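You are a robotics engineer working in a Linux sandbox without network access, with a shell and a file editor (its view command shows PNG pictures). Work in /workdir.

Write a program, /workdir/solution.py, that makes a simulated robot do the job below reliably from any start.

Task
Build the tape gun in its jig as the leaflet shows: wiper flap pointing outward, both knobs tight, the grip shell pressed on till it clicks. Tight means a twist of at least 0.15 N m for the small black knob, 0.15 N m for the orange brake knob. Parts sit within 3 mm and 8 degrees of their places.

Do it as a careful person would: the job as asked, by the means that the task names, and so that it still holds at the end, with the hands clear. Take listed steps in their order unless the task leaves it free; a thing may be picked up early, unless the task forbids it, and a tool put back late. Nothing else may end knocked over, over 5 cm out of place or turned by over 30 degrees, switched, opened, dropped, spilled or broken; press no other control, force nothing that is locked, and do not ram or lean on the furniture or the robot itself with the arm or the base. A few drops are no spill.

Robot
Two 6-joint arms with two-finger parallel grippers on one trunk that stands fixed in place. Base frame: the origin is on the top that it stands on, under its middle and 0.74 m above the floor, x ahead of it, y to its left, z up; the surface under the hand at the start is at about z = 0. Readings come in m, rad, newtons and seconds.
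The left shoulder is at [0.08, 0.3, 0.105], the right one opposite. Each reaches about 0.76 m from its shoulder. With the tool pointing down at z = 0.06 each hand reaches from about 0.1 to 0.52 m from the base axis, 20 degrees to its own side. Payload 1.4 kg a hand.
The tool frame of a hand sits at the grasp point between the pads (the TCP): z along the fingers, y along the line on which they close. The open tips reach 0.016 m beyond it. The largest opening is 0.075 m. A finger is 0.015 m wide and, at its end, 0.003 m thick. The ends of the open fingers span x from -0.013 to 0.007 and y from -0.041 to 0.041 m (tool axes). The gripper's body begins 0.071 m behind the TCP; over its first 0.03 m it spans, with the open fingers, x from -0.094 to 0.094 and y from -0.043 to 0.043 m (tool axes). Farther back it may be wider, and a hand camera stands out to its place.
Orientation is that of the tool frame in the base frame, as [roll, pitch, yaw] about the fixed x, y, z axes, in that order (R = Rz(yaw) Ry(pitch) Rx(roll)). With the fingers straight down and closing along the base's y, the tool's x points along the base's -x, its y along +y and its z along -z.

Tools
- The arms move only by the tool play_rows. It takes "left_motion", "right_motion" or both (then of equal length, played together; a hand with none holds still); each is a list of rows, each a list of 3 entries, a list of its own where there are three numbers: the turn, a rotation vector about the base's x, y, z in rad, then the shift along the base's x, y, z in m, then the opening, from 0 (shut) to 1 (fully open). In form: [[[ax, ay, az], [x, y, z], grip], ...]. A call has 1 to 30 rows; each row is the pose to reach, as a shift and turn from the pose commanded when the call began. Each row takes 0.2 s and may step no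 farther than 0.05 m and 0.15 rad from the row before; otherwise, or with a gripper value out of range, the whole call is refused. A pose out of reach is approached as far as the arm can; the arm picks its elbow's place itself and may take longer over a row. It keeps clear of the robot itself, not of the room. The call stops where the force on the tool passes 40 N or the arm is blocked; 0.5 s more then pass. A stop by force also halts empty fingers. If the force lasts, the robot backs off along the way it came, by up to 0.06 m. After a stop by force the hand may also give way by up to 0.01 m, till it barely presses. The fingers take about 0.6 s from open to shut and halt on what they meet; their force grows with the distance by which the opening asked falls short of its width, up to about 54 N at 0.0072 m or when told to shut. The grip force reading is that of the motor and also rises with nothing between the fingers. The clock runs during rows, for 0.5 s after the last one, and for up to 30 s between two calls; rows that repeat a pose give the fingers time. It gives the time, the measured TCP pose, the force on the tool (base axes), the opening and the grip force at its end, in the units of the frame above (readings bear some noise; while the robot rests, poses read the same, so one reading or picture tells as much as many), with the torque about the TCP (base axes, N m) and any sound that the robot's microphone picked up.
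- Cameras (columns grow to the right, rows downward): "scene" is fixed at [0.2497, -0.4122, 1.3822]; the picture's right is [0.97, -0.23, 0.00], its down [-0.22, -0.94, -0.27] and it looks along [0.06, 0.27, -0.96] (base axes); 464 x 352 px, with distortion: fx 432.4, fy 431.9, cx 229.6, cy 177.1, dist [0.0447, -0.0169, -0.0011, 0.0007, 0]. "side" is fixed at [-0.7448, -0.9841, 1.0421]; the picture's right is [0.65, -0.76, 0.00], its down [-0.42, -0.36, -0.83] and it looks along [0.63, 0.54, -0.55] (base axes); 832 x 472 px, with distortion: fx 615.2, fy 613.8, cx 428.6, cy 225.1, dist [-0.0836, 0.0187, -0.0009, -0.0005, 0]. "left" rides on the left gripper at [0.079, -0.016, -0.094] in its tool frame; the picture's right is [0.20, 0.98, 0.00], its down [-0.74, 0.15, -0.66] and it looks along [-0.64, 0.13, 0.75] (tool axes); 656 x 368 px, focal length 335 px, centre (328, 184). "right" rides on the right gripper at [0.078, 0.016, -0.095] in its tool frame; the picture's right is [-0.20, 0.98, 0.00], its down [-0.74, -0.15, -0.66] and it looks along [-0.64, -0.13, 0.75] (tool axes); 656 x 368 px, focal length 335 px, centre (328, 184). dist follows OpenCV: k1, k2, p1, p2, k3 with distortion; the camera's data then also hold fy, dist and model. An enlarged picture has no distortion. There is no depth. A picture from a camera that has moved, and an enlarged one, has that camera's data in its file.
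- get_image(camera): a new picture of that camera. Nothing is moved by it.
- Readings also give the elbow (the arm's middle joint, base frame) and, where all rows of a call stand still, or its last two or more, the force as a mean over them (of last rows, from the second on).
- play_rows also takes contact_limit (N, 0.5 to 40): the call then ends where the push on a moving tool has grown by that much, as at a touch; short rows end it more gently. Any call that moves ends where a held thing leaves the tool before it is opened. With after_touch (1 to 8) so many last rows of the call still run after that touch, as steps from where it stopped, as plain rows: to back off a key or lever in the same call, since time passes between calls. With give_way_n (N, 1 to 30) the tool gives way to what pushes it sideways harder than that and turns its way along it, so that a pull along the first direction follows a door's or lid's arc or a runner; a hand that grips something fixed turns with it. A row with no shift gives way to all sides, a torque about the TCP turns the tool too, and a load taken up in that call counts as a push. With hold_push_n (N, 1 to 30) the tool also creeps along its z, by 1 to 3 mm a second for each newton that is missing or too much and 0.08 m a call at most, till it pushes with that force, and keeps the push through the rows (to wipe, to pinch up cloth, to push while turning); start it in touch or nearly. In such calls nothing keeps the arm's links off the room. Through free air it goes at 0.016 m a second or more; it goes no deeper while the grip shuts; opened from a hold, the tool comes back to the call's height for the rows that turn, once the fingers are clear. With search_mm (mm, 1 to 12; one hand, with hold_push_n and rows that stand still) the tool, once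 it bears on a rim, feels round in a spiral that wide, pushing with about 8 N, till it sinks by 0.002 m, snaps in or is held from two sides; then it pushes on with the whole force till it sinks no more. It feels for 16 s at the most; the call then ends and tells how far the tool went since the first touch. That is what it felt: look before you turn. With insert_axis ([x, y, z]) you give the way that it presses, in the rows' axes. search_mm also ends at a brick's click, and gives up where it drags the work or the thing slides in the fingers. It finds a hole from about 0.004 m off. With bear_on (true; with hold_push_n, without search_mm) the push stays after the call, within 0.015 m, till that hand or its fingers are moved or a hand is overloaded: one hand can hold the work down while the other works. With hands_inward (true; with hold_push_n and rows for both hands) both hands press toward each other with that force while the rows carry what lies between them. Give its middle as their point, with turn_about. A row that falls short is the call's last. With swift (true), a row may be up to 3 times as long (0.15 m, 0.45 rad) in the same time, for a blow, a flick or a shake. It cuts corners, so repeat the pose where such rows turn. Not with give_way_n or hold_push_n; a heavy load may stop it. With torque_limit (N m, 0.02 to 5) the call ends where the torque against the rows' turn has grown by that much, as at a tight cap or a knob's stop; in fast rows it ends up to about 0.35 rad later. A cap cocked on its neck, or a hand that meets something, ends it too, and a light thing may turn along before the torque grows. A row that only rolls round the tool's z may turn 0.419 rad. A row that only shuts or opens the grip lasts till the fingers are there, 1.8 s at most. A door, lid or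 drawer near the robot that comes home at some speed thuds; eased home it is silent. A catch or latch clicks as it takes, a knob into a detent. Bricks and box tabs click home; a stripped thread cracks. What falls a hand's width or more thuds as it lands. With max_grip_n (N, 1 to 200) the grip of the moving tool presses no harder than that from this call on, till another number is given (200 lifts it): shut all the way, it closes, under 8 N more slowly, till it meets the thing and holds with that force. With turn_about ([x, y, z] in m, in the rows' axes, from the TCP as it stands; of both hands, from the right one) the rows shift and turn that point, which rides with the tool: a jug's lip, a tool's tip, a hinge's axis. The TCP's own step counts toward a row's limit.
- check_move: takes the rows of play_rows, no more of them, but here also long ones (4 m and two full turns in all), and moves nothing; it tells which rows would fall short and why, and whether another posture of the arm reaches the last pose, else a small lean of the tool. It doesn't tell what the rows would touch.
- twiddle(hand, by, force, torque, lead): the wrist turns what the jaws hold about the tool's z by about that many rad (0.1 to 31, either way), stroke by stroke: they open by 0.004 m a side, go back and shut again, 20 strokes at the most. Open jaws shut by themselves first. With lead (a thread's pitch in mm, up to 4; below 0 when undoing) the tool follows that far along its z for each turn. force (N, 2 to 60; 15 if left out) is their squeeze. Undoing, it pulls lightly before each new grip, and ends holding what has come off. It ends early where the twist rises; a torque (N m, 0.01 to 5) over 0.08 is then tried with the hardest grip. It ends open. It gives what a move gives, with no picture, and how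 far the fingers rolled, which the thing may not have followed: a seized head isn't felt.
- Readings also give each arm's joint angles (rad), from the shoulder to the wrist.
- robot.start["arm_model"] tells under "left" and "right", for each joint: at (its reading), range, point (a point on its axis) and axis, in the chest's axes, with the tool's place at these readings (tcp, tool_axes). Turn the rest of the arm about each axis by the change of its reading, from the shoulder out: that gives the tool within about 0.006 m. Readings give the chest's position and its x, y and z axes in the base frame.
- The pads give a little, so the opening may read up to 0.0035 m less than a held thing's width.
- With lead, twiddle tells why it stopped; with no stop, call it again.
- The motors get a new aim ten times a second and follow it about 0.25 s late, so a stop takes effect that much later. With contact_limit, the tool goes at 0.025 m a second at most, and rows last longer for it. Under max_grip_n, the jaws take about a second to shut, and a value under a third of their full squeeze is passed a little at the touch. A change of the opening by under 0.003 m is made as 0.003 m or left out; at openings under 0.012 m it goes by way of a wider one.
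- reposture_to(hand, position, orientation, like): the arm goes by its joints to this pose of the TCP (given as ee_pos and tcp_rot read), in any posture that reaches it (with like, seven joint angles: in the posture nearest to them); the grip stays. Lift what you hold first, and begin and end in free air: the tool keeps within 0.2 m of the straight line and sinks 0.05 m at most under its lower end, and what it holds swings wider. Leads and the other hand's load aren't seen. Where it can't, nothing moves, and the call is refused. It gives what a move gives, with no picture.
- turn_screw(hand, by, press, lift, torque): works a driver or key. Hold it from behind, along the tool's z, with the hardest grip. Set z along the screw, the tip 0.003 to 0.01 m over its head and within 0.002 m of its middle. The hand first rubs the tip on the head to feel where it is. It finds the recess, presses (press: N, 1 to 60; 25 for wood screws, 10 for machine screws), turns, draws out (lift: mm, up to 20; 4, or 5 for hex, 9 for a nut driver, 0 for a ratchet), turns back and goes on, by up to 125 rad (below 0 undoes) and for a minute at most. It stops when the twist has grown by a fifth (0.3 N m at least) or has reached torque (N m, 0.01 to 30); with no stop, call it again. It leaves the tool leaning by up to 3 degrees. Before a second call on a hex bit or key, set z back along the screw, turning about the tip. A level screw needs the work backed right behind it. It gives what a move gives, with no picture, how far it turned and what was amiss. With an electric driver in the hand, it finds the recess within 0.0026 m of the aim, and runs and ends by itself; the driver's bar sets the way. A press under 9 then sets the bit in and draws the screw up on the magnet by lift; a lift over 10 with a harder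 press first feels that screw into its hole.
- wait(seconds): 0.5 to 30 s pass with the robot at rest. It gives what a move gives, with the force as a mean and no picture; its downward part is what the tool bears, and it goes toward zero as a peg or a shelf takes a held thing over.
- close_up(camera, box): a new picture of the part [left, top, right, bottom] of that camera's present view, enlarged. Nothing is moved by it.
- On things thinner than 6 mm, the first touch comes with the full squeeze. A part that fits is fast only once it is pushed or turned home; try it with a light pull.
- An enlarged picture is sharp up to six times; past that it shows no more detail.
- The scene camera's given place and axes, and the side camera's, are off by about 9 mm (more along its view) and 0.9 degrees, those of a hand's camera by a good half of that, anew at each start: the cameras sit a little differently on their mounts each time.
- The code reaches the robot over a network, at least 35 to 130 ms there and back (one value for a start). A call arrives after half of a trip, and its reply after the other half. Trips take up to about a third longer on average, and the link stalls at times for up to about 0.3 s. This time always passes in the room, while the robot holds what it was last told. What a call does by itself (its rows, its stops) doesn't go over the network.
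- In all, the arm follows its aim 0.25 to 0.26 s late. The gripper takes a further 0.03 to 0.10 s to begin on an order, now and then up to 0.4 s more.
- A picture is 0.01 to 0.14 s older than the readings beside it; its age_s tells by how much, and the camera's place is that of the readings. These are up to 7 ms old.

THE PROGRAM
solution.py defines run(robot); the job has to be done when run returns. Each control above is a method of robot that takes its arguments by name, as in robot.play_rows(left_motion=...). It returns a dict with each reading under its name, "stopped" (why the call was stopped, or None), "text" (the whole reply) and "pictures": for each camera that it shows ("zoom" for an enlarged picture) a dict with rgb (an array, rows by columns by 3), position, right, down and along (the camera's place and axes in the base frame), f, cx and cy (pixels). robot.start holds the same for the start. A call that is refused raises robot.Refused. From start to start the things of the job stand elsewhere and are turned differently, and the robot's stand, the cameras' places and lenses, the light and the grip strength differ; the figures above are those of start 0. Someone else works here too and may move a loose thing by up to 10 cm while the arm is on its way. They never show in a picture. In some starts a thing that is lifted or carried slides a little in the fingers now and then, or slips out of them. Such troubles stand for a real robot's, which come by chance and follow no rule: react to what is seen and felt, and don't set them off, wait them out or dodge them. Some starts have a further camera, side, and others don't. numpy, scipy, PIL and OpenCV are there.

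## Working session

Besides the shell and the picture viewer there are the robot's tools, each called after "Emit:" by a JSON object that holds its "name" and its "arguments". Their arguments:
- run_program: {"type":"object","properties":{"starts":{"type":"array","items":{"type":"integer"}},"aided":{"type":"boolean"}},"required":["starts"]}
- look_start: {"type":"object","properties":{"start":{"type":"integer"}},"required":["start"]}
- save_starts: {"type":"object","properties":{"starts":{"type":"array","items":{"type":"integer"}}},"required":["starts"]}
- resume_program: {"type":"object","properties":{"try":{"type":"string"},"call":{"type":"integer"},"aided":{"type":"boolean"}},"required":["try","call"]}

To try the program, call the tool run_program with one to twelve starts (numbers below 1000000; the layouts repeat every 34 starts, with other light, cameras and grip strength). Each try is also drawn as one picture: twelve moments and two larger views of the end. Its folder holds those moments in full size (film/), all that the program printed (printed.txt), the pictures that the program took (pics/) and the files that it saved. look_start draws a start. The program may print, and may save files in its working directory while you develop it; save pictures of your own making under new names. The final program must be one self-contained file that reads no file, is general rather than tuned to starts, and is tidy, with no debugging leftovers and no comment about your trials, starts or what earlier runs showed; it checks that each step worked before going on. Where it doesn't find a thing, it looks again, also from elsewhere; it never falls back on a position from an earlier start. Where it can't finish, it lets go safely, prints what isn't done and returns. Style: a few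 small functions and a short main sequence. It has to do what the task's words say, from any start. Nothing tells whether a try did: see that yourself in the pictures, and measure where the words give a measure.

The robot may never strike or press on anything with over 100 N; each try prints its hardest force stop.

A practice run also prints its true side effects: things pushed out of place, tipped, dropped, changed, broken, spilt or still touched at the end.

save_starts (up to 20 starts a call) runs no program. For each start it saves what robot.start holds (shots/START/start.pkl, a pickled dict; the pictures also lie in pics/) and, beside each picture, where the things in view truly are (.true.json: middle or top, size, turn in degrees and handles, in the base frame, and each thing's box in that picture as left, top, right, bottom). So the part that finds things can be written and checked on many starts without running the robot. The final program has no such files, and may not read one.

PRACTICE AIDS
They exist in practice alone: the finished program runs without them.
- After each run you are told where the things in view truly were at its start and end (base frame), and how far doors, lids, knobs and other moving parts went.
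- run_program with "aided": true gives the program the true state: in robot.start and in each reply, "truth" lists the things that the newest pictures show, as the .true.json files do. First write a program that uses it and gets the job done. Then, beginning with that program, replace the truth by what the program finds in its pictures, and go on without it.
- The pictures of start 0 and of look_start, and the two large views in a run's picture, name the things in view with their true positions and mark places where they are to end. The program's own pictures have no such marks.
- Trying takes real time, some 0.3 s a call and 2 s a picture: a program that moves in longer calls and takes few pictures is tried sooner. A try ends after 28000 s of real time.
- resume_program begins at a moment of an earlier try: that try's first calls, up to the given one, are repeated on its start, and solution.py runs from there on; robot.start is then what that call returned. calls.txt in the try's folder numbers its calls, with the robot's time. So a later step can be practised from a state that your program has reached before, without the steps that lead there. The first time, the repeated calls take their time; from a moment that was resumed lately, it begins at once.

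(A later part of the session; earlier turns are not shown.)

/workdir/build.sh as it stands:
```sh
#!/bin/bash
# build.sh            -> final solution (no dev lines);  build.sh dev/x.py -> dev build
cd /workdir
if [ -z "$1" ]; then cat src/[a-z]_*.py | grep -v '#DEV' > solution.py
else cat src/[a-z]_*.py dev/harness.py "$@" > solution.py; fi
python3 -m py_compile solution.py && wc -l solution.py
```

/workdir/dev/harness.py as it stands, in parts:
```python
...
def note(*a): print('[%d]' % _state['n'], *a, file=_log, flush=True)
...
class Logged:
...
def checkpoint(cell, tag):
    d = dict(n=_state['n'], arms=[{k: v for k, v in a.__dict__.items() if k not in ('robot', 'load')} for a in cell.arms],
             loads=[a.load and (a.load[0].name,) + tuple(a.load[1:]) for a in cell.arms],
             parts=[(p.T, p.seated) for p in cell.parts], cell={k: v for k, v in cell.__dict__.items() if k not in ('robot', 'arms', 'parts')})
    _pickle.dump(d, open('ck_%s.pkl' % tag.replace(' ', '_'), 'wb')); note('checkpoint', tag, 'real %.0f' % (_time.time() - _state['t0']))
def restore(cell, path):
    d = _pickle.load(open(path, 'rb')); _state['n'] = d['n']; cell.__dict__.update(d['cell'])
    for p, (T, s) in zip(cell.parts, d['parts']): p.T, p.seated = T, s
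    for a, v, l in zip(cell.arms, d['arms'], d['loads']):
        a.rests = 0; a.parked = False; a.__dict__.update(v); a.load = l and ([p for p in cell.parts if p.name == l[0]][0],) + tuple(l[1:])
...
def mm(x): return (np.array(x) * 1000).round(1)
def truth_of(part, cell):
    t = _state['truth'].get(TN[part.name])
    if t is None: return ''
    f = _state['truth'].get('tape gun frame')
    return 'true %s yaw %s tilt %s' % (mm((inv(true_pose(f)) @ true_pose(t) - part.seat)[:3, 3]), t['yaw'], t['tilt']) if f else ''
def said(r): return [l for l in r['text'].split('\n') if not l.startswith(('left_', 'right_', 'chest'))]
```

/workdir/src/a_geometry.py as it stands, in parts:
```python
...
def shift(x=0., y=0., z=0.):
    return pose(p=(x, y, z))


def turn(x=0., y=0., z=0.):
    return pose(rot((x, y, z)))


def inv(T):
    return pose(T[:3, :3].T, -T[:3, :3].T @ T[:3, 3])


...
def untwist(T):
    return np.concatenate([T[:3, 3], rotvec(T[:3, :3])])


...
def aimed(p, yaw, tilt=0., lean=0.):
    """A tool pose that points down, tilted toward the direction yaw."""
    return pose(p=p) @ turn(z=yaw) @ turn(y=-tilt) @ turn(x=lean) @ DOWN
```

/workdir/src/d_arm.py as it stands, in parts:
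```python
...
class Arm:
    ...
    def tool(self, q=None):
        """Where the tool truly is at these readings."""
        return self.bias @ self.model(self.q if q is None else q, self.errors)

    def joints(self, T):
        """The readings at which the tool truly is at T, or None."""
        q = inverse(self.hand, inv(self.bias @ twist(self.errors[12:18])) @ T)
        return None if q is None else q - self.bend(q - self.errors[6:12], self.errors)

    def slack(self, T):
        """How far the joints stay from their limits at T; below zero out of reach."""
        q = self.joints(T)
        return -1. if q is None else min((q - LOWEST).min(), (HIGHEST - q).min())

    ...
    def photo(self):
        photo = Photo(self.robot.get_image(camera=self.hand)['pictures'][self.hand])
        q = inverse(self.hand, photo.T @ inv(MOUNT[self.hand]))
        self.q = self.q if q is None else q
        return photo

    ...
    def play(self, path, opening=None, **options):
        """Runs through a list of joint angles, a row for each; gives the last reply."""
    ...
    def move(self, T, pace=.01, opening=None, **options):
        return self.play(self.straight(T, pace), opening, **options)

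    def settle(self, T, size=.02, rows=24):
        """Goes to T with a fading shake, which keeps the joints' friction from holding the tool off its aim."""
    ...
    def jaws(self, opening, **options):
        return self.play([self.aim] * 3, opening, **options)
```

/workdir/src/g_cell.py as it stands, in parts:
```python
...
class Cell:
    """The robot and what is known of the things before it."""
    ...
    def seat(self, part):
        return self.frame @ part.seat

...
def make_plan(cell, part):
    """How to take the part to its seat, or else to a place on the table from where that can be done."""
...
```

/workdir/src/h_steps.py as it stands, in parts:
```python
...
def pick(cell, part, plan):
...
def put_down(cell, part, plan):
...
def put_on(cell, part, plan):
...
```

View /workdir/start0/pics/000_scene.png

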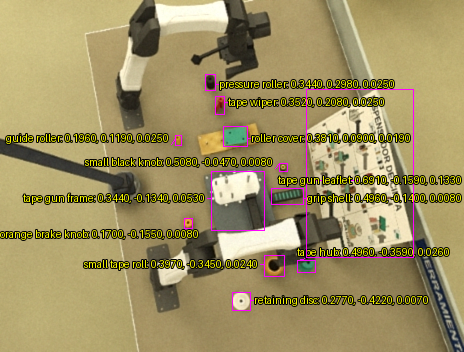

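```bash
cd /workdir; ls runs runs/018_start10 | head -60; tail -12 runs/018_start10/log.txt; cat runs/018_start10/printed.txt | tail -20
cat > dev/x3.py <<'EOF'
def run(robot):
    robot=Logged(robot);cell=Cell(robot);restore(cell,'/workdir/runs/018_start10/ck_stop9.pkl')
    arm=cell.arms[0];part=arm.load[0]
    G=aimed((0,0,.01),0,0)@shift(z=-.009)
    P=lambda a,z=0:shift(z=z)@cell.seat(part)@turn(z=a)@G
    yaw=lambda:np.arctan2(-arm.tool()[1,0],-arm.tool()[0,0])
    ok=[a for a in np.arange(-3.1,3.1,.05) if arm.slack(P(a))>.1]
    lo,hi=ok[0],ok[-1]
    def arc(a,b,z,pace): return [arm.joints(P(t,z)) for t in np.linspace(a,b,int(abs(b-a)/pace)+2)[1:]]
    arm.photo();note('start',truth_of(part,cell))
    for grip in 8,15,30,200:
        arm.jaws(.034);a=yaw()
        arm.play(arc(a,1.,-.003,.14));arm.settle(P(1.,-.003),.016,10);arm.jaws(0,max_grip_n=grip)
        for a in np.arange(.9,-.3,-.1):
            r=arm.play([arm.joints(P(a,-.003))]*2);arm.photo()
            note(grip,'%.1f yaw %.2f'%(a,yaw()),'m',r['left_moment'],'g',r['left_grasp_force'],truth_of(part,cell),said(r)[1:])
EOF
./build.sh dev/x3.py
```

```text
runs:
003_start10
004_start12
005_start10
006_start1
006_start10
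007_start10
008_start10
009_start1
009_start10
010_start10
011_start10
012_start10
013_start10
014_start10
015_start10
016_start10
017_start10
018_start10

runs/018_start10:
calls.txt
ck_stop9.pkl
film
film.png
log.jsonl
log.txt
pics
printed.txt
solution.py
[233] 0 open 22.1 yaw 1.20..-2.89 m [0.06, 0.11, 0.03] f [ 4.1 -3.   1.9] [ 0.5  0.7 -1.2  0.  -0.4  2.1] true [0. 0. 5.] yaw -25.0 tilt 0 ["left joints allow a turn about the tool's z of: [0.0, -4.189]"]
[239] 1 open 22.1 yaw 1.20..-2.90 m [0.09, 0.18, 0.11] f [ 2.9 -2.4  1.7] [-0.1  0.6 -1.3  1.8  2.  -1. ] true [0. 0. 5.] yaw 100.0 tilt 0 ["left joints allow a turn about the tool's z of: [0.0, -4.189]"]
[245] 2 open 22.4 yaw 1.20..-2.89 m [-0.03, 0.04, 0.04] f [ 2.3 -2.2  0.7] [0.4 0.8 0.  5.  1.4 1.8] true [0. 0. 4.] yaw -134.0 tilt 0 ["left joints allow a turn about the tool's z of: [0.0, -4.189]"]
[251] 3 open 22.1 yaw 1.20..-2.89 m [-0.02, 0.07, 0.04] f [ 1.7 -1.5  0.3] [-0.1  0.7 -1.2 -0.2  3.3 -1.8] true [0. 0. 3.] yaw -7.0 tilt 0 ["left joints allow a turn about the tool's z of: [0.0, -4.189]"]
[257] 4 open 21.8 yaw 1.20..-2.89 m [-0.14, 0.02, 0.05] f [ 1.9 -2.7  0.5] [ 0.4  0.2 -0.1  1.6  2.2  1.4] true [0. 0. 3.] yaw 119.0 tilt 0 ["left joints allow a turn about the tool's z of: [0.0, -4.189]"]
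[263] 5 open 21.8 yaw 1.20..-2.89 m [-0.07, 0.05, 0.06] f [-0.8  1.  -0.6] [ 0.2  0.1  0.6  9.3 -2.9  2.1] true [0. 0. 2.] yaw -117.0 tilt 0 ["left joints allow a turn about the tool's z of: [0.0, -4.189]"]
[269] 6 open 22.1 yaw 1.20..-2.89 m [-0.01, 0.1, 0.06] f [ 1.4 -2.5  2.3] [ 0.4  0.7 -1.2  2.7 -0.6  0.2] true [0. 0. 2.] yaw 8.0 tilt 0 ["left joints allow a turn about the tool's z of: [0.0, -4.189]"]
[275] 7 open 22.1 yaw 1.20..-2.89 m [-0.11, 0.11, 0.11] f [ 1.9 -1.7  0.8] [-0.3  1.3 -0.4  2.2 -2.1 -1.4] true [0. 0. 1.] yaw 134.0 tilt 0 ["left joints allow a turn about the tool's z of: [0.0, -4.189]"]
[281] 8 open 22.1 yaw 1.20..-2.89 m [-0.03, 0.11, 0.01] f [ 2.2 -1.7  0.3] [-0.3  0.6 -0.   4.7 -0.6  3. ] true [0. 0. 0.] yaw -100.0 tilt 0 ["left joints allow a turn about the tool's z of: [0.0, -4.189]"]
[286]    stopped: stopped in row 9 (left hand): the torque grew by the amount asked; the commanded pose is now the measured one
[287] 9 open 21.8 yaw 1.20..0.13 m [-0.02, -0.04, -0.05] f [ 1.  -1.6  0.6] [-1.2 -0.4 -0.5  6.4  2.8  0.6] true [0. 0. 0.] yaw -158.0 tilt 0 ["left joints allow a turn about the tool's z of: [3.142, -1.047]", 'stopped in row 9 (left hand): the torque grew by the amount asked; the commanded pose is now the measured one']
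[287] checkpoint stop9 real 210
1132 solution.py
```

Emit:
{"name": "resume_program", "arguments": {"try": "018_start10", "call": 287, "aided": true}}

```text
start 10: the program ran to its end; ended at 784 s after 113 calls; force stops 0; side effects: gun cover is still touched; gun nut is still touched; picture: runs/019_start10/film.png
truly, at the start (base frame, m): pressure roller middle [0.463, 0.324, 0.025], turned -163.0 degrees; guide roller middle [0.126, 0.015, 0.025], turned 43.0 degrees; tape wiper middle [0.453, 0.156, 0.025], turned -135.0 degrees; roller cover middle [0.329, 0.194, 0.019], turned -91.0 degrees; tape hub middle [0.432, 0.045, 0.026], turned 23.0 degrees; small tape roll middle [0.429, -0.188, 0.024], turned -99.0 degrees; retaining disc middle [0.21, -0.217, 0.007], turned 167.0 degrees; small black knob middle [0.128, 0.061, 0.008], turned 51.0 degrees; orange brake knob middle [0.467, -0.258, 0.008], turned -146.0 degrees; grip shell middle [0.467, -0.371, 0.008], turned 141.0 degrees; tape gun frame middle [0.294, -0.034, 0.053], turned 0.0 degrees; tape gun leaflet middle [0.629, -0.045, 0.133], turned -93.0 degrees
truly, at the end (base frame, m): pressure roller middle [0.24, 0.005, 0.04], turned 160.0 degrees; guide roller middle [0.274, -0.008, 0.04], turned 74.0 degrees; tape wiper middle [0.221, 0.047, 0.04], turned -1.0 degrees; roller cover middle [0.254, 0.021, 0.071], turned 0.0 degrees; tape hub middle [0.432, 0.045, 0.026], turned 23.0 degrees; small tape roll middle [0.429, -0.188, 0.024], turned -99.0 degrees; retaining disc middle [0.21, -0.217, 0.007], turned 167.0 degrees; small black knob middle [0.269, 0.046, 0.083], turned 71.0 degrees; orange brake knob middle [0.467, -0.258, 0.008], turned -146.0 degrees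; grip shell middle [0.467, -0.371, 0.008], turned 141.0 degrees; tape gun frame middle [0.294, -0.034, 0.053], turned 0.0 degrees; tape gun leaflet middle [0.629, -0.045, 0.133], turned -93.0 degrees
```

```bash
cd /workdir; cut -c1-200 runs/019_start10/log.txt | sed 's/"left joints allow[^"]*"//'; grep -i -o 'sound[^"]*' runs/019_start10/log.jsonl | sort | uniq -c; python3 - <<'EOF'
import json
L=[json.loads(l) for l in open('/workdir/runs/019_start10/log.jsonl')]
print(L[20]['r'].keys()); print([t for t in L[20]['r'].get('truth',[]) if 'knob' in t['name']]); print(L[21]['r']['text'])
EOF
```

```text
[288] start true [0. 0. 0.] yaw -158.0 tilt 0
[294] 8 0.9 yaw 0.91 m [0.01, -0.06, 0.08] g 6.1 true [0. 0. 0.] yaw -159.0 tilt 0 []
[296] 8 0.8 yaw 0.81 m [-0.07, -0.01, 0.13] g 6.2 true [0. 0. 0.] yaw -159.0 tilt 0 []
[298] 8 0.7 yaw 0.70 m [-0.01, -0.03, -0.04] g 4.7 true [0. 0. 0.] yaw -159.0 tilt 0 []
[300] 8 0.6 yaw 0.61 m [-0.01, 0.01, 0.07] g 4.2 true [0. 0. 0.] yaw -159.0 tilt 0 []
[302] 8 0.5 yaw 0.52 m [0.07, 0.09, 0.04] g 5.7 true [0. 0. 0.] yaw -159.0 tilt 0 []
[304] 8 0.4 yaw 0.42 m [0.04, 0.08, 0.06] g 6.8 true [0. 0. 0.] yaw -159.0 tilt 0 []
[306] 8 0.3 yaw 0.32 m [0.05, 0.05, 0.08] g 7.4 true [0. 0. 0.] yaw -159.0 tilt 0 []
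[308] 8 0.2 yaw 0.21 m [-0.03, -0.01, 0.04] g 6.5 true [0. 0. 0.] yaw -159.0 tilt 0 []
[310] 8 0.1 yaw 0.11 m [-0.09, 0.02, 0.02] g 4.2 true [0. 0. 0.] yaw -159.0 tilt 0 []
[312] 8 0.0 yaw 0.02 m [-0.01, 0.01, 0.08] g 5.5 true [0. 0. 0.] yaw -159.0 tilt 0 []
[314] 8 -0.1 yaw -0.08 m [0.01, 0.01, 0.07] g 6.7 true [0. 0. 0.] yaw -159.0 tilt 0 []
[316] 8 -0.2 yaw -0.18 m [-0.03, -0.02, 0.06] g 7.2 true [0. 0. 0.] yaw -159.0 tilt 0 []
[322] 15 0.9 yaw 0.92 m [-0.06, 0.08, 0.11] g 15.9 true [0. 0. 0.] yaw -162.0 tilt 0 []
[324] 15 0.8 yaw 0.82 m [-0.02, 0.08, 0.11] g 14.9 true [0. 0. 0.] yaw -166.0 tilt 0 []
[326] 15 0.7 yaw 0.72 m [0.06, 0.07, 0.12] g 15.6 true [1. 0. 0.] yaw -170.0 tilt 0 []
[328] 15 0.6 yaw 0.62 m [-0.02, 0.01, 0.15] g 15.5 true [1. 0. 0.] yaw -172.0 tilt 0 []
[330] 15 0.5 yaw 0.52 m [-0.09, 0.01, 0.13] g 15.0 true [1. 0. 0.] yaw -173.0 tilt 0 []
[332] 15 0.4 yaw 0.41 m [-0.07, -0.03, 0.11] g 14.4 true [1. 0. 0.] yaw -174.0 tilt 0 []
[334] 15 0.3 yaw 0.33 m [0.22, 0.09, 0.14] g 14.1 true [1. 0. 0.] yaw -175.0 tilt 0 []
[336] 15 0.2 yaw 0.23 m [0.21, 0.1, 0.09] g 13.4 true [1. 0. 0.] yaw 180.0 tilt 0 []
[338] 15 0.1 yaw 0.13 m [0.22, 0.1, 0.13] g 13.2 true [1. 0. 0.] yaw 175.0 tilt 0 []
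[340] 15 0.0 yaw 0.03 m [0.12, 0.08, 0.11] g 13.4 true [1. 0. 0.] yaw 170.0 tilt 0 []
[342] 15 -0.1 yaw -0.07 m [0.05, 0.01, 0.11] g 14.9 true [1. 0. 0.] yaw 166.0 tilt 0 []
[344] 15 -0.2 yaw -0.17 m [0.06, 0.02, 0.09] g 15.5 true [1. 0. 0.] yaw 164.0 tilt 0 []
[350] 30 0.9 yaw 0.93 m [0.02, -0.07, 0.28] g 27.5 true [0. 0. 0.] yaw 161.0 tilt 0 []
[352] 30 0.8 yaw 0.83 m [-0.06, 0.04, 0.15] g 28.2 true [1. 0. 0.] yaw 155.0 tilt 0 []
[354] 30 0.7 yaw 0.74 m [0.02, -0.03, 0.24] g 26.9 true [1. 0. 0.] yaw 151.0 tilt 0 []
[356] 30 0.6 yaw 0.64 m [0.29, 0.18, 0.19] g 28.0 true [1. 0. 0.] yaw 148.0 tilt 0 []
[358] 30 0.5 yaw 0.54 m [0.14, 0.13, 0.15] g 27.9 true [1. 0. 0.] yaw 143.0 tilt 0 []
[360] 30 0.4 yaw 0.44 m [0.22, 0.21, 0.14] g 28.0 true [1. 0. 0.] yaw 138.0 tilt 0 []
[362] 30 0.3 yaw 0.35 m [0.21, 0.2, 0.21] g 29.1 true [1. 0. 0.] yaw 133.0 tilt 0 []
[364] 30 0.2 yaw 0.24 m [0.11, 0.15, 0.22] g 29.6 true [1. 0. 0.] yaw 131.0 tilt 0 []
[366] 30 0.1 yaw 0.14 m [0.13, 0.09, 0.19] g 30.1 true [1. 0. 0.] yaw 130.0 tilt 0 []
[368] 30 0.0 yaw 0.03 m [0.06, -0.02, 0.1] g 28.5 true [0. 0. 0.] yaw 130.0 tilt 0 []
[370] 30 -0.1 yaw -0.07 m [0.04, 0.08, 0.19] g 27.6 true [1. 0. 0.] yaw 130.0 tilt 0 []
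[372] 30 -0.2 yaw -0.16 m [0.09, 0.1, 0.15] g 27.6 true [1. 0. 0.] yaw 129.0 tilt 0 []
[378] 200 0.9 yaw 0.94 m [0.03, 0.13, 0.18] g 57.2 true [1. 0. 0.] yaw 127.0 tilt 0 []
[380] 200 0.8 yaw 0.85 m [0.27, 0.25, 0.23] g 57.1 true [0. 0. 0.] yaw 122.0 tilt 0 []
[382] 200 0.7 yaw 0.75 m [0.19, 0.18, 0.21] g 57.0 true [1. 0. 0.] yaw 117.0 tilt 0 []
[384] 200 0.6 yaw 0.65 m [0.28, 0.33, 0.25] g 56.9 true [1. 0. 0.] yaw 112.0 tilt 0 []
[386] 200 0.5 yaw 0.55 m [0.23, 0.29, 0.25] g 56.7 true [1. 0. 0.] yaw 108.0 tilt 0 []
[388] 200 0.4 yaw 0.45 m [0.14, 0.2, 0.27] g 56.6 true [1. 0. 0.] yaw 102.0 tilt 0 []
[390] 200 0.3 yaw 0.36 m [0.24, 0.16, 0.3] g 56.8 true [1. 1. 0.] yaw 97.0 tilt 0 []
[392] 200 0.2 yaw 0.26 m [0.22, 0.19, 0.32] g 57.1 true [1. 0. 0.] yaw 92.0 tilt 0 []
[394] 200 0.1 yaw 0.16 m [0.34, 0.17, 0.32] g 56.6 true [1. 0. 0.] yaw 87.0 tilt 0 []
[396] 200 0.0 yaw 0.06 m [0.3, 0.15, 0.35] g 57.2 true [1. 0. 0.] yaw 81.0 tilt 0 []
[398] 200 -0.1 yaw -0.03 m [0.34, 0.18, 0.37] g 56.6 true [1. 0. 0.] yaw 76.0 tilt 0 []
[400] 200 -0.2 yaw -0.13 m [0.24, 0.05, 0.41] g 57.2 true [1. 0. 0.] yaw 71.0 tilt 0 []
dict_keys(['stopped', 'text', 'time_s', 'left_ee_pos', 'left_tcp_rot', 'left_force', 'left_moment', 'left_opening', 'left_grasp_force', 'left_joint angles', 'left_elbow', 'right_ee_pos', 'right_tcp_rot', 'right_force', 'right_moment', 'right_opening', 'right_grasp_force', 'right_joint angles', 'right_elbow', "left joints allow a turn about the tool's z of", 'chest position', 'chest axes', 'truth'])
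[{'name': 'small black knob', 'centre': [0.268, 0.046, 0.083], 'size': [0.023, 0.023, 0.016], 'yaw': -159.0, 'tilt': 0, 'foot_top_z': [0.075, 0.091]}, {'name': 'orange brake knob', 'centre': [0.467, -0.258, 0.008], 'size': [0.029, 0.029, 0.016], 'yaw': -146.0, 'tilt': 0, 'foot_top_z': [0.0, 0.016]}]
taken
```

```bash
cd /workdir; cat > dev/x3.py <<'EOF'
def run(robot):
    robot=Logged(robot);cell=Cell(robot);restore(cell,'/workdir/runs/018_start10/ck_stop9.pkl')
    arm=cell.arms[0];part=arm.load[0]
    G=aimed((0,0,.01),0,0)@shift(z=-.009)
    P=lambda a,z=0:shift(z=z)@cell.seat(part)@turn(z=a)@G
    yaw=lambda:np.arctan2(-arm.tool()[1,0],-arm.tool()[0,0])
    def arc(a,b,z,pace): return [arm.joints(P(t,z)) for t in np.linspace(a,b,int(abs(b-a)/pace)+2)[1:]]
    arm.photo();note('start',truth_of(part,cell))
    arm.jaws(.034);a=yaw()
    for grip in 0,200,200:
        arm.play(arc(a,1.,-.003,.14));arm.settle(P(1.,-.003),.016,10)
        if grip: arm.jaws(0,max_grip_n=grip)
        for a in np.arange(.8,-2.8 if grip else -.5,-.2):
            r=arm.play(arc(a+.2,a,-.003,.11));arm.photo()
            note(grip,'%.1f lag'%a,mm(arm.aim-arm.q),'m',r['left_moment'][2],'o',mm(arm.opening),truth_of(part,cell),said(r)[2:])
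        arm.jaws(.034)
EOF
./build.sh dev/x3.py
```

```text
1132 solution.py
```

Emit:
{"name": "resume_program", "arguments": {"try": "018_start10", "call": 287, "aided": true}}

```text
start 10: the program crashed; ended at 762 s after 83 calls; force stops 0; side effects: none; picture: runs/020_start10/film.png
truly, at the start (base frame, m): pressure roller middle [0.463, 0.324, 0.025], turned -163.0 degrees; guide roller middle [0.126, 0.015, 0.025], turned 43.0 degrees; tape wiper middle [0.453, 0.156, 0.025], turned -135.0 degrees; roller cover middle [0.329, 0.194, 0.019], turned -91.0 degrees; tape hub middle [0.432, 0.045, 0.026], turned 23.0 degrees; small tape roll middle [0.429, -0.188, 0.024], turned -99.0 degrees; retaining disc middle [0.21, -0.217, 0.007], turned 167.0 degrees; small black knob middle [0.128, 0.061, 0.008], turned 51.0 degrees; orange brake knob middle [0.467, -0.258, 0.008], turned -146.0 degrees; grip shell middle [0.467, -0.371, 0.008], turned 141.0 degrees; tape gun frame middle [0.294, -0.034, 0.053], turned 0.0 degrees; tape gun leaflet middle [0.629, -0.045, 0.133], turned -93.0 degrees
truly, at the end (base frame, m): pressure roller middle [0.239, 0.005, 0.04], turned 160.0 degrees; guide roller middle [0.273, -0.007, 0.04], turned 75.0 degrees; tape wiper middle [0.22, 0.047, 0.04], turned 0.0 degrees; roller cover middle [0.253, 0.02, 0.071], turned 0.0 degrees; tape hub middle [0.432, 0.045, 0.026], turned 23.0 degrees; small tape roll middle [0.429, -0.188, 0.024], turned -99.0 degrees; retaining disc middle [0.21, -0.217, 0.007], turned 167.0 degrees; small black knob middle [0.268, 0.046, 0.083], turned 128.0 degrees; orange brake knob middle [0.467, -0.258, 0.008], turned -146.0 degrees; grip shell middle [0.467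, -0.371, 0.008], turned 141.0 degrees; tape gun frame middle [0.294, -0.034, 0.053], turned 0.0 degrees; tape gun leaflet middle [0.629, -0.045, 0.133], turned -93.0 degrees
Traceback (most recent call last):
  File "solution.py", line 1130, in run
    r=arm.play(arc(a+.2,a,-.003,.11));arm.photo()
  File "solution.py", line 540, in play
    reply = self.read(self.robot.play_rows(**{self.hand + '_motion': rows}, **options))
                      ~~~~~~~~~~~~~~~~~~~~^^^^^^^^^^^^^^^^^^^^^^^^^^^^^^^^^^^^^^^^^^^^
  File "solution.py", line 1091, in f
    r = getattr(s.r, name)(**kw); s.w(name, kw, r); return r
Refused: row 1 steps farther than a row can; nothing moved
```

```bash
cd /workdir; cut -c1-200 runs/020_start10/log.txt
```

```text
[288] start true [0. 0. 0.] yaw -158.0 tilt 0
[293] 0 0.8 lag [ 1.8  7.8 -6.6  2.5 -0.  -3.3] m 0.05 o 33.6 true [0. 0. 0.] yaw -158.0 tilt 0 []
[295] 0 0.6 lag [ 0.9  8.3 -5.3  2.   0.3 -3.4] m 0.04 o 33.6 true [0. 0. 0.] yaw -158.0 tilt 0 []
[297] 0 0.4 lag [-1.9  7.7 -7.   5.8  0.3 -3.6] m 0.0 o 33.6 true [0. 0. 0.] yaw -158.0 tilt 0 []
[299] 0 0.2 lag [-3.8  9.  -5.4  5.9  1.5 -3.9] m 0.01 o 33.6 true [0. 0. 0.] yaw -158.0 tilt 0 []
[301] 0 0.0 lag [-5.4 10.9 -9.3  6.4  0.9 -4.1] m 0.03 o 33.6 true [0. 0. 0.] yaw -158.0 tilt 0 []
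[303] 0 -0.2 lag [-5.2  5.7 -1.2 -0.3 -2.1  4.7] m 0.0 o 33.6 true [0. 0. 0.] yaw -158.0 tilt 0 []
[305] 0 -0.4 lag [-2.5  2.6  2.4  0.  -1.5 -1.8] m 0.0 o 33.6 true [0. 0. 0.] yaw -158.0 tilt 0 []
[311] 200 0.8 lag [ -0.8   7.9  -7.9   1.   -3.6 -38.9] m 0.27 o 21.8 true [0. 0. 0.] yaw -167.0 tilt 0 []
[313] 200 0.6 lag [ -0.2  11.5 -13.3   4.8  -3.1 -58.1] m 0.37 o 21.8 true [1. 0. 0.] yaw -178.0 tilt 0 []
[315] 200 0.4 lag [ -7.7   7.3  -9.3  -0.4   7.3 -57.8] m 0.45 o 21.8 true [1. 0. 0.] yaw 172.0 tilt 0 []
[317] 200 0.2 lag [ -9.6   5.9  -8.3  -0.8  13.9 -51.4] m 0.37 o 21.8 true [1. 0. 0.] yaw 170.0 tilt 0 []
[319] 200 0.0 lag [ -8.5   4.9  -5.3   0.2   4.3 -52.3] m 0.36 o 21.3 true [1. 0. 0.] yaw 169.0 tilt 0 []
[321] 200 -0.2 lag [-13.1   6.4  -6.2   1.4   5.7 -76.8] m 0.68 o 21.6 true [1. 0. 0.] yaw 164.0 tilt 0 []
[323] 200 -0.4 lag [-10.2   6.1  -6.3   1.7   5.8 -61.1] m 0.46 o 21.8 true [1. 0. 0.] yaw 163.0 tilt 0 []
[325] 200 -0.6 lag [ -8.8   2.8  -1.7   1.    5.4 -47.6] m 0.27 o 21.6 true [1. 0. 0.] yaw 162.0 tilt 0 []
[327] 200 -0.8 lag [-11.2   5.5  -3.9   5.9   1.8 -74.4] m 0.58 o 21.6 true [1. 0. 0.] yaw 161.0 tilt 0 []
[329] 200 -1.0 lag [ -8.9   5.3  -3.2   6.1   3.4 -55. ] m 0.4 o 21.8 true [1. 0. 0.] yaw 161.0 tilt 0 []
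[331] 200 -1.2 lag [ -6.9   2.    2.5   6.    2.7 -52.5] m 0.38 o 21.3 true [1. 0. 0.] yaw 161.0 tilt 0 []
[333] 200 -1.4 lag [-10.2  -1.9   6.3   1.3   4.3 -67.4] m 0.57 o 21.8 true [1. 0. 0.] yaw 160.0 tilt 0 []
[335] 200 -1.6 lag [ -5.9   1.1   3.1   3.8   2.8 -42.9] m 0.35 o 21.6 true [1. 0. 0.] yaw 160.0 tilt 0 []
[337] 200 -1.8 lag [ -6.4  -0.1   5.6   7.9   3.7 -65.5] m 0.51 o 21.3 true [1. 0. 0.] yaw 159.0 tilt 0 []
[339] 200 -2.0 lag [-10.1   1.5   4.3  10.5  11.5 -64.3] m 0.52 o 21.8 true [1. 0. 0.] yaw 159.0 tilt 0 []
[341] 200 -2.2 lag [ -5.7  -1.3   7.2   3.4   6.2 -38. ] m 0.34 o 21.6 true [1. 0. 0.] yaw 158.0 tilt 0 []
[343] 200 -2.4 lag [ -7.6  -3.1  10.9   5.9  13.9 -73. ] m 0.59 o 21.6 true [1. 0. 0.] yaw 158.0 tilt 0 []
[345] 200 -2.6 lag [ -7.9  -6.2  13.4  -2.1  11.3 -46. ] m 0.46 o 21.8 true [1. 0. 0.] yaw 157.0 tilt 0 []
[351] 200 0.8 lag [ -2.    2.5  -3.1  -5.2   2.2 -59.9] m 0.44 o 21.6 true [1. 0. 0.] yaw 158.0 tilt 0 []
[353] 200 0.6 lag [ -7.3   6.5  -9.7  -1.4   1.1 -60.7] m 0.61 o 22.1 true [1. 0. 0.] yaw 157.0 tilt 0 []
[355] 200 0.4 lag [ -7.5  -1.    0.9  -4.7   0.2 -32.8] m 0.4 o 21.6 true [1. 0. 0.] yaw 157.0 tilt 0 []
[357] 200 0.2 lag [-15.4   5.5  -7.9   2.9   1.3 -71.6] m 0.55 o 21.6 true [1. 0. 0.] yaw 157.0 tilt 0 []
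[359] 200 0.0 lag [-15.7   1.5  -0.3   8.6  -1.9 -44.5] m 0.26 o 21.8 true [0. 0. 0.] yaw 156.0 tilt 0 []
[361] 200 -0.2 lag [-12.1   6.9  -5.7  24.   -6.1 -26.5] m 0.16 o 21.3 true [0. 1. 0.] yaw 148.0 tilt 0 []
[363] 200 -0.4 lag [-12.1   5.3  -3.   25.1  -3.6 -34.8] m 0.25 o 21.3 true [1. 0. 0.] yaw 140.0 tilt 0 []
[365] 200 -0.6 lag [-11.    4.1  -1.2  29.8  -3.7 -42.2] m 0.32 o 21.3 true [1. 0. 0.] yaw 133.0 tilt 0 []
[367] 200 -0.8 lag [-4.7  4.5  1.6 36.7  4.7 -4.3] m 0.05 o 19.3 true [-1.  0.  0.] yaw 128.0 tilt 0 []
[368]    stopped: stopped in row 2 (left hand): the held thing left the tool; the commanded pose is now the measured one
[369] 200 -1.0 lag [ 2.9  1.1 -1.   0.1 -0.2  0.6] m 0.04 o 0.0 true [0. 0. 0.] yaw 128.0 tilt 0 ['stopped in row 2 (left hand): the held thing left the tool; the commanded pose is now the measured on
```

```bash
cd /workdir; python3 - <<'EOF'
import json,glob,collections,re
C=collections.Counter()
for f in sorted(glob.glob('/workdir/runs/*/log.jsonl')):
  for l in open(f):
    e=json.loads(l)
    for t in e['r'].get('text','').split('\n'):
        if not t.startswith(('left_','right_','chest','time_s')) and 'allow a turn' not in t: C[re.sub(r'[-\d.]+','#',t)[:200]]+=1
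for k,v in C.most_common(40): print(v,k)
for run in '019','020':
  L=[json.loads(l) for l in open(f'/workdir/runs/{run}_start10/log.jsonl')]
  print(run)
  for e in L:
    if e['call']=='play_rows': print(e['n'],e['r']['time_s'],e['r']['left_ee_pos'],e['r']['left_force'],e['r']['left_moment'][2]) if e['n']%4==1 else None
EOF
```

```text
582 taken
104 
77 # times; it has an f, cx and cy of its own
7 the left tool went since the first touch: [#, #, #]
4 fingers rolled: #
4 strokes: #
2 stopped in row # (left hand): it sank and bears again, or is held from two sides; the commanded pose is now the measured one
1 right hand out of reach, approached as far as the arm can: row # (row #: the arm would meet the other arm; short by # m and # rad)
1 stopped in row # (left hand): the torque grew by the amount asked; the commanded pose is now the measured one
1 stopped in row # (left hand): the held thing left the tool; the commanded pose is now the measured one
019
289 699.7 [0.2693, 0.0494, 0.0972] [-0.4, 0.1, 0.4] 0.0
293 707.4 [0.2674, 0.0488, 0.0929] [-1.3, 0.1, 0.9] 0.08
297 710.1 [0.2685, 0.05, 0.0935] [-1.3, 0.4, -0.3] -0.04
301 712.3 [0.2692, 0.0504, 0.0934] [-0.8, 0.2, -0.1] 0.04
305 714.4 [0.2709, 0.0505, 0.0934] [-0.7, -1.1, 0.6] 0.08
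309 716.6 [0.2688, 0.05, 0.0936] [0.1, 1.6, 0.1] 0.02
313 718.7 [0.2693, 0.0497, 0.0935] [0.0, 0.4, 0.0] 0.07
317 721.3 [0.2685, 0.0497, 0.0934] [0.1, 0.4, -0.3] 0.01
321 729.4 [0.268, 0.0495, 0.0925] [-0.7, 0.2, 0.7] 0.11
325 731.6 [0.2677, 0.0491, 0.0927] [-0.9, 0.7, -0.2] 0.12
329 733.7 [0.2665, 0.0484, 0.0933] [-0.9, 1.1, -0.3] 0.13
333 735.9 [0.2664, 0.0493, 0.0935] [0.7, -2.4, 0.3] 0.14
337 738.1 [0.2657, 0.0493, 0.0935] [1.9, -3.4, 2.3] 0.13
341 740.2 [0.265, 0.05, 0.0933] [-1.0, -0.3, -1.0] 0.11
345 742.8 [0.2665, 0.0503, 0.0941] [-0.6, 0.6, -0.6] 0.02
349 750.8 [0.268, 0.0494, 0.0923] [-3.5, 2.3, 0.4] 0.28
353 753.0 [0.2677, 0.0488, 0.0932] [-0.6, 0.2, -1.1] 0.24
357 755.1 [0.2677, 0.0491, 0.0932] [-0.8, -0.8, -2.7] 0.15
361 757.3 [0.2677, 0.0493, 0.0929] [-0.2, -1.4, -0.5] 0.21
365 759.4 [0.2663, 0.0495, 0.0933] [-1.7, 0.1, -1.7] 0.19
369 761.6 [0.2678, 0.05, 0.0931] [0.6, -1.0, -1.8] 0.19
373 764.2 [0.2678, 0.0499, 0.0942] [-0.4, 0.1, -0.4] 0.05
377 771.7 [0.2673, 0.0481, 0.0926] [-0.5, -1.1, 0.0] 0.18
381 773.9 [0.2669, 0.0482, 0.0928] [0.0, -0.6, -0.8] 0.21
385 776.0 [0.2664, 0.0483, 0.0931] [0.8, -1.9, -0.2] 0.25
389 778.2 [0.2663, 0.0491, 0.093] [1.0, -0.9, 0.4] 0.3
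393 780.3 [0.2662, 0.0492, 0.0929] [0.1, -2.1, 0.7] 0.32
397 782.5 [0.2661, 0.0497, 0.0929] [-1.2, -1.8, 0.0] 0.37
020
289 699.7 [0.2691, 0.0493, 0.0971] [-0.7, -0.1, 0.1] 0.0
309 720.2 [0.2679, 0.0493, 0.093] [0.4, -0.8, 0.2] -0.01
349 751.1 [0.2677, 0.0487, 0.0923] [0.7, -0.1, 0.8] -0.02
```

```bash
cd /workdir; cat > dev/x3.py <<'EOF'
def run(robot):
    robot=Logged(robot);cell=Cell(robot);restore(cell,'/workdir/runs/018_start10/ck_stop9.pkl')
    arm=cell.arms[0];part=arm.load[0]
    G=aimed((0,0,.01),0,0)@shift(z=-.009)
    P=lambda a,z=0:shift(z=z)@cell.seat(part)@turn(z=a)@G
    yaw=lambda:np.arctan2(-arm.tool()[1,0],-arm.tool()[0,0])
    def arc(a,b,z,pace): return [arm.joints(P(t,z)) for t in np.linspace(a,b,int(abs(b-a)/pace)+2)[1:]]
    arm.photo();note('start',truth_of(part,cell))
    arm.jaws(.034);a=yaw()
    for grip,d,n in (15,-1,10),(30,-1,10),(200,-1,10),(200,-1,10),(200,1,10):
        arm.play(arc(a,0.,0,.14));arm.settle(P(0.,0),.016,10)
        arm.jaws(0,max_grip_n=grip)
        for a in np.arange(1,n+1)*.1*d:
            r=arm.play(arc(a-.1*d,a,0,.11));arm.photo()
            note(grip,'%.1f lag'%a,mm(arm.aim-arm.q)[5],'m',r['left_moment'][2],'o',mm(arm.opening),mm(untwist(inv(P(yaw()))@arm.tool()))[:3],truth_of(part,cell))
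        arm.jaws(.034);robot.wait(seconds=10)
EOF
./build.sh dev/x3.py
```

```text
1132 solution.py
```

Emit:
{"name": "resume_program", "arguments": {"try": "018_start10", "call": 287, "aided": true}}

```text
start 10: the program ran to its end; ended at 836 s after 127 calls; force stops 0; side effects: none; picture: runs/021_start10/film.png
truly, at the start (base frame, m): pressure roller middle [0.463, 0.324, 0.025], turned -163.0 degrees; guide roller middle [0.126, 0.015, 0.025], turned 43.0 degrees; tape wiper middle [0.453, 0.156, 0.025], turned -135.0 degrees; roller cover middle [0.329, 0.194, 0.019], turned -91.0 degrees; tape hub middle [0.432, 0.045, 0.026], turned 23.0 degrees; small tape roll middle [0.429, -0.188, 0.024], turned -99.0 degrees; retaining disc middle [0.21, -0.217, 0.007], turned 167.0 degrees; small black knob middle [0.128, 0.061, 0.008], turned 51.0 degrees; orange brake knob middle [0.467, -0.258, 0.008], turned -146.0 degrees; grip shell middle [0.467, -0.371, 0.008], turned 141.0 degrees; tape gun frame middle [0.294, -0.034, 0.053], turned 0.0 degrees; tape gun leaflet middle [0.629, -0.045, 0.133], turned -93.0 degrees
truly, at the end (base frame, m): pressure roller middle [0.239, 0.004, 0.04], turned 161.0 degrees; guide roller middle [0.274, -0.008, 0.04], turned 74.0 degrees; tape wiper middle [0.22, 0.046, 0.04], turned 0.0 degrees; roller cover middle [0.253, 0.02, 0.071], turned 0.0 degrees; tape hub middle [0.432, 0.045, 0.026], turned 23.0 degrees; small tape roll middle [0.429, -0.188, 0.024], turned -99.0 degrees; retaining disc middle [0.21, -0.217, 0.007], turned 167.0 degrees; small black knob middle [0.267, 0.046, 0.083], turned -172.0 degrees; orange brake knob middle [0.467, -0.258, 0.008], turned -146.0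 degrees; grip shell middle [0.467, -0.371, 0.008], turned 141.0 degrees; tape gun frame middle [0.294, -0.034, 0.053], turned 0.0 degrees; tape gun leaflet middle [0.629, -0.045, 0.133], turned -93.0 degrees
```

```bash
cd /workdir; cut -c1-200 runs/021_start10/log.txt | sed 's/true \[[^]]*\]//; s/tilt 0//'
```

```text
[288] start  yaw -158.0 
[294] 15 -0.1 lag -22.1 m 0.17 o 22.4 [ 1.2 -0.5 -0.4]  yaw -159.0 
[296] 15 -0.2 lag -18.9 m 0.17 o 22.4 [0.6 0.3 0.3]  yaw -159.0 
[298] 15 -0.3 lag -12.9 m 0.15 o 22.4 [-0. -0. -0.]  yaw -159.0 
[300] 15 -0.4 lag -12.2 m 0.18 o 22.1 [ 0.2  0.8 -0. ]  yaw -159.0 
[302] 15 -0.5 lag -19.9 m 0.15 o 22.1 [-0.9  0.6  0. ]  yaw -159.0 
[304] 15 -0.6 lag -28.6 m 0.14 o 22.1 [-1.1  0.2 -0. ]  yaw -161.0 
[306] 15 -0.7 lag -20.0 m 0.14 o 22.4 [-1.5  0.5 -0.2]  yaw -161.0 
[308] 15 -0.8 lag -14.2 m 0.18 o 22.4 [-1.   0.6 -0.1]  yaw -161.0 
[310] 15 -0.9 lag -10.0 m 0.1 o 22.1 [-0.8  0.4  0.2]  yaw -162.0 
[312] 15 -1.0 lag -16.7 m 0.2 o 22.1 [-0.5  0.5 -0.2]  yaw -162.0 
[319] 30 -0.1 lag -29.1 m 0.26 o 21.8 [0.  0.1 0.3]  yaw -164.0 
[321] 30 -0.2 lag -42.4 m 0.32 o 21.8 [0.3 0.1 0.4]  yaw -169.0 
[323] 30 -0.3 lag -45.2 m 0.29 o 21.8 [-0.   0.1  0.3]  yaw -174.0 
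[325] 30 -0.4 lag -42.2 m 0.29 o 21.8 [-0.4 -0.   0.5]  yaw -178.0 
[327] 30 -0.5 lag -30.8 m 0.38 o 22.1 [0.6 0.4 0. ]  yaw -178.0 
[329] 30 -0.6 lag -28.5 m 0.24 o 22.1 [0.4 1.2 0.3]  yaw -178.0 
[331] 30 -0.7 lag -19.5 m 0.19 o 21.8 [0.6 0.2 0.4]  yaw -178.0 
[333] 30 -0.8 lag -27.7 m 0.3 o 21.6 [-0.8 -0.4  0.1]  yaw -179.0 
[335] 30 -0.9 lag -45.8 m 0.32 o 21.8 [-0.8  0.2  0.4]  yaw -179.0 
[337] 30 -1.0 lag -33.9 m 0.36 o 22.1 [-0.1  0.3  0.4]  yaw -179.0 
[344] 200 -0.1 lag -45.8 m 0.41 o 21.8 [ 0.7 -0.3 -0.3]  yaw -179.0 
[346] 200 -0.2 lag -41.7 m 0.24 o 21.6 [ 0.1  0.1 -0.1]  yaw -179.0 
[348] 200 -0.3 lag -43.9 m 0.46 o 21.3 [-0.9  0.  -0.3]  yaw -180.0 
[350] 200 -0.4 lag -62.5 m 0.39 o 21.3 [-0.5  0.2 -0.2]  yaw 178.0 
[352] 200 -0.5 lag -66.7 m 0.58 o 21.3 [-0.9 -0.5 -0.3]  yaw 173.0 
[354] 200 -0.6 lag -70.9 m 0.63 o 21.6 [-0.6  0.2 -0.3]  yaw 169.0 
[356] 200 -0.7 lag -75.9 m 0.75 o 21.6 [-0.9  0.1 -0.4]  yaw 165.0 
[358] 200 -0.8 lag -74.5 m 0.64 o 21.6 [-0.4 -0.2 -0. ]  yaw 162.0 
[360] 200 -0.9 lag -67.3 m 0.58 o 21.8 [-0.6  0.1 -0.4]  yaw 161.0 
[362] 200 -1.0 lag -47.0 m 0.38 o 21.8 [0.1 0.3 0. ]  yaw 161.0 
[369] 200 -0.1 lag -43.4 m 0.38 o 21.6 [1.7 0.3 0.8]  yaw 161.0 
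[371] 200 -0.2 lag -65.7 m 0.45 o 21.6 [1.3 0.2 0.9]  yaw 160.0 
[373] 200 -0.3 lag -73.8 m 0.58 o 21.6 [0.3 0.1 1. ]  yaw 160.0 
[375] 200 -0.4 lag -66.1 m 0.51 o 21.8 [0.2 0.1 0.9]  yaw 159.0 
[377] 200 -0.5 lag -55.8 m 0.42 o 21.8 [ 0.4 -0.1  0.8]  yaw 159.0 
[379] 200 -0.6 lag -40.8 m 0.24 o 21.6 [ 0.  -0.2  0.8]  yaw 159.0 
[381] 200 -0.7 lag -54.4 m 0.37 o 21.3 [-0.6  0.   0.8]  yaw 159.0 
[383] 200 -0.8 lag -75.5 m 0.55 o 21.6 [-0.5 -0.   0.5]  yaw 158.0 
[385] 200 -0.9 lag -72.5 m 0.77 o 21.8 [-0.9  0.2  0.5]  yaw 158.0 
[387] 200 -1.0 lag -57.4 m 0.42 o 21.8 [0.2 0.  0.7]  yaw 157.0 
[394] 200 0.1 lag 51.9 m -0.53 o 21.8 [1.4 0.7 0.6]  yaw 158.0 
[396] 200 0.2 lag 53.7 m -0.49 o 21.8 [1.  0.5 0.5]  yaw 159.0 
[398] 200 0.3 lag 47.9 m -0.39 o 21.8 [0.3 0.2 1. ]  yaw 159.0 
[400] 200 0.4 lag 38.6 m -0.25 o 21.6 [-0.6  0.4  0.5]  yaw 160.0 
[402] 200 0.5 lag 52.1 m -0.58 o 21.3 [-0.7  0.4  0.7]  yaw 160.0 
[404] 200 0.6 lag 70.5 m -0.68 o 21.6 [-0.9  0.3  0.6]  yaw 162.0 
[406] 200 0.7 lag 61.8 m -0.47 o 21.6 [-0.8  0.7  0.5]  yaw 169.0 
[408] 200 0.8 lag 60.7 m -0.48 o 21.6 [-0.9  0.3  0.5]  yaw 174.0 
[410] 200 0.9 lag 57.0 m -0.34 o 21.6 [-1.   0.6  0.5]  yaw -180.0 
[412] 200 1.0 lag 40.1 m -0.14 o 21.6 [-1.2  0.2  0.6]  yaw -173.0 
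```

```bash
cd /workdir; cat > dev/x4.py <<'EOF'
def run(robot):
    robot=Logged(robot);cell=Cell(robot);restore(cell,'/workdir/runs/018_start10/ck_stop9.pkl')
    arm=cell.arms[0];part=arm.load[0]
    arm.jaws(.034);arm.load=None;part.T=cell.seat(part);arm.move(shift(z=.04)@arm.tool(arm.aim))
    for part in cell.parts[5:8]:
        while True:
            plan=make_plan(cell,part);note(part.name,plan.arm.hand,plan.cost,plan.relay is not None)
            pick(cell,part,plan)
            if plan.relay is None: break
            put_down(cell,part,plan)
        put_on(cell,part,plan);plan.arm.photo();note(truth_of(part,cell))
        checkpoint(cell,part.name)
EOF
./build.sh dev/x4.py
```

```text
1128 solution.py
```

Emit:
{"name": "resume_program", "arguments": {"try": "018_start10", "call": 287, "aided": true}}

```text
start 10: the program ran to its end; ended at 892 s after 88 calls; force stops 0; side effects: none; picture: runs/022_start10/film.png
truly, at the start (base frame, m): pressure roller middle [0.463, 0.324, 0.025], turned -163.0 degrees; guide roller middle [0.126, 0.015, 0.025], turned 43.0 degrees; tape wiper middle [0.453, 0.156, 0.025], turned -135.0 degrees; roller cover middle [0.329, 0.194, 0.019], turned -91.0 degrees; tape hub middle [0.432, 0.045, 0.026], turned 23.0 degrees; small tape roll middle [0.429, -0.188, 0.024], turned -99.0 degrees; retaining disc middle [0.21, -0.217, 0.007], turned 167.0 degrees; small black knob middle [0.128, 0.061, 0.008], turned 51.0 degrees; orange brake knob middle [0.467, -0.258, 0.008], turned -146.0 degrees; grip shell middle [0.467, -0.371, 0.008], turned 141.0 degrees; tape gun frame middle [0.294, -0.034, 0.053], turned 0.0 degrees; tape gun leaflet middle [0.629, -0.045, 0.133], turned -93.0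 degrees
truly, at the end (base frame, m): pressure roller middle [0.239, 0.004, 0.04], turned 161.0 degrees; guide roller middle [0.274, -0.008, 0.04], turned 74.0 degrees; tape wiper middle [0.22, 0.046, 0.04], turned 0.0 degrees; roller cover middle [0.253, 0.02, 0.071], turned 0.0 degrees; tape hub middle [0.334, 0.032, 0.041], turned 40.0 degrees; small tape roll middle [0.335, 0.032, 0.042], turned -80.0 degrees; retaining disc middle [0.335, 0.033, 0.073], turned -142.0 degrees; small black knob middle [0.268, 0.046, 0.083], turned -158.0 degrees; orange brake knob middle [0.467, -0.258, 0.008], turned -146.0 degrees; grip shell middle [0.467, -0.371, 0.008], turned 141.0 degrees; tape gun frame middle [0.294, -0.034, 0.053], turned 0.0 degrees; tape gun leaflet middle [0.629, -0.045, 0.133], turned -93.0 degrees
```

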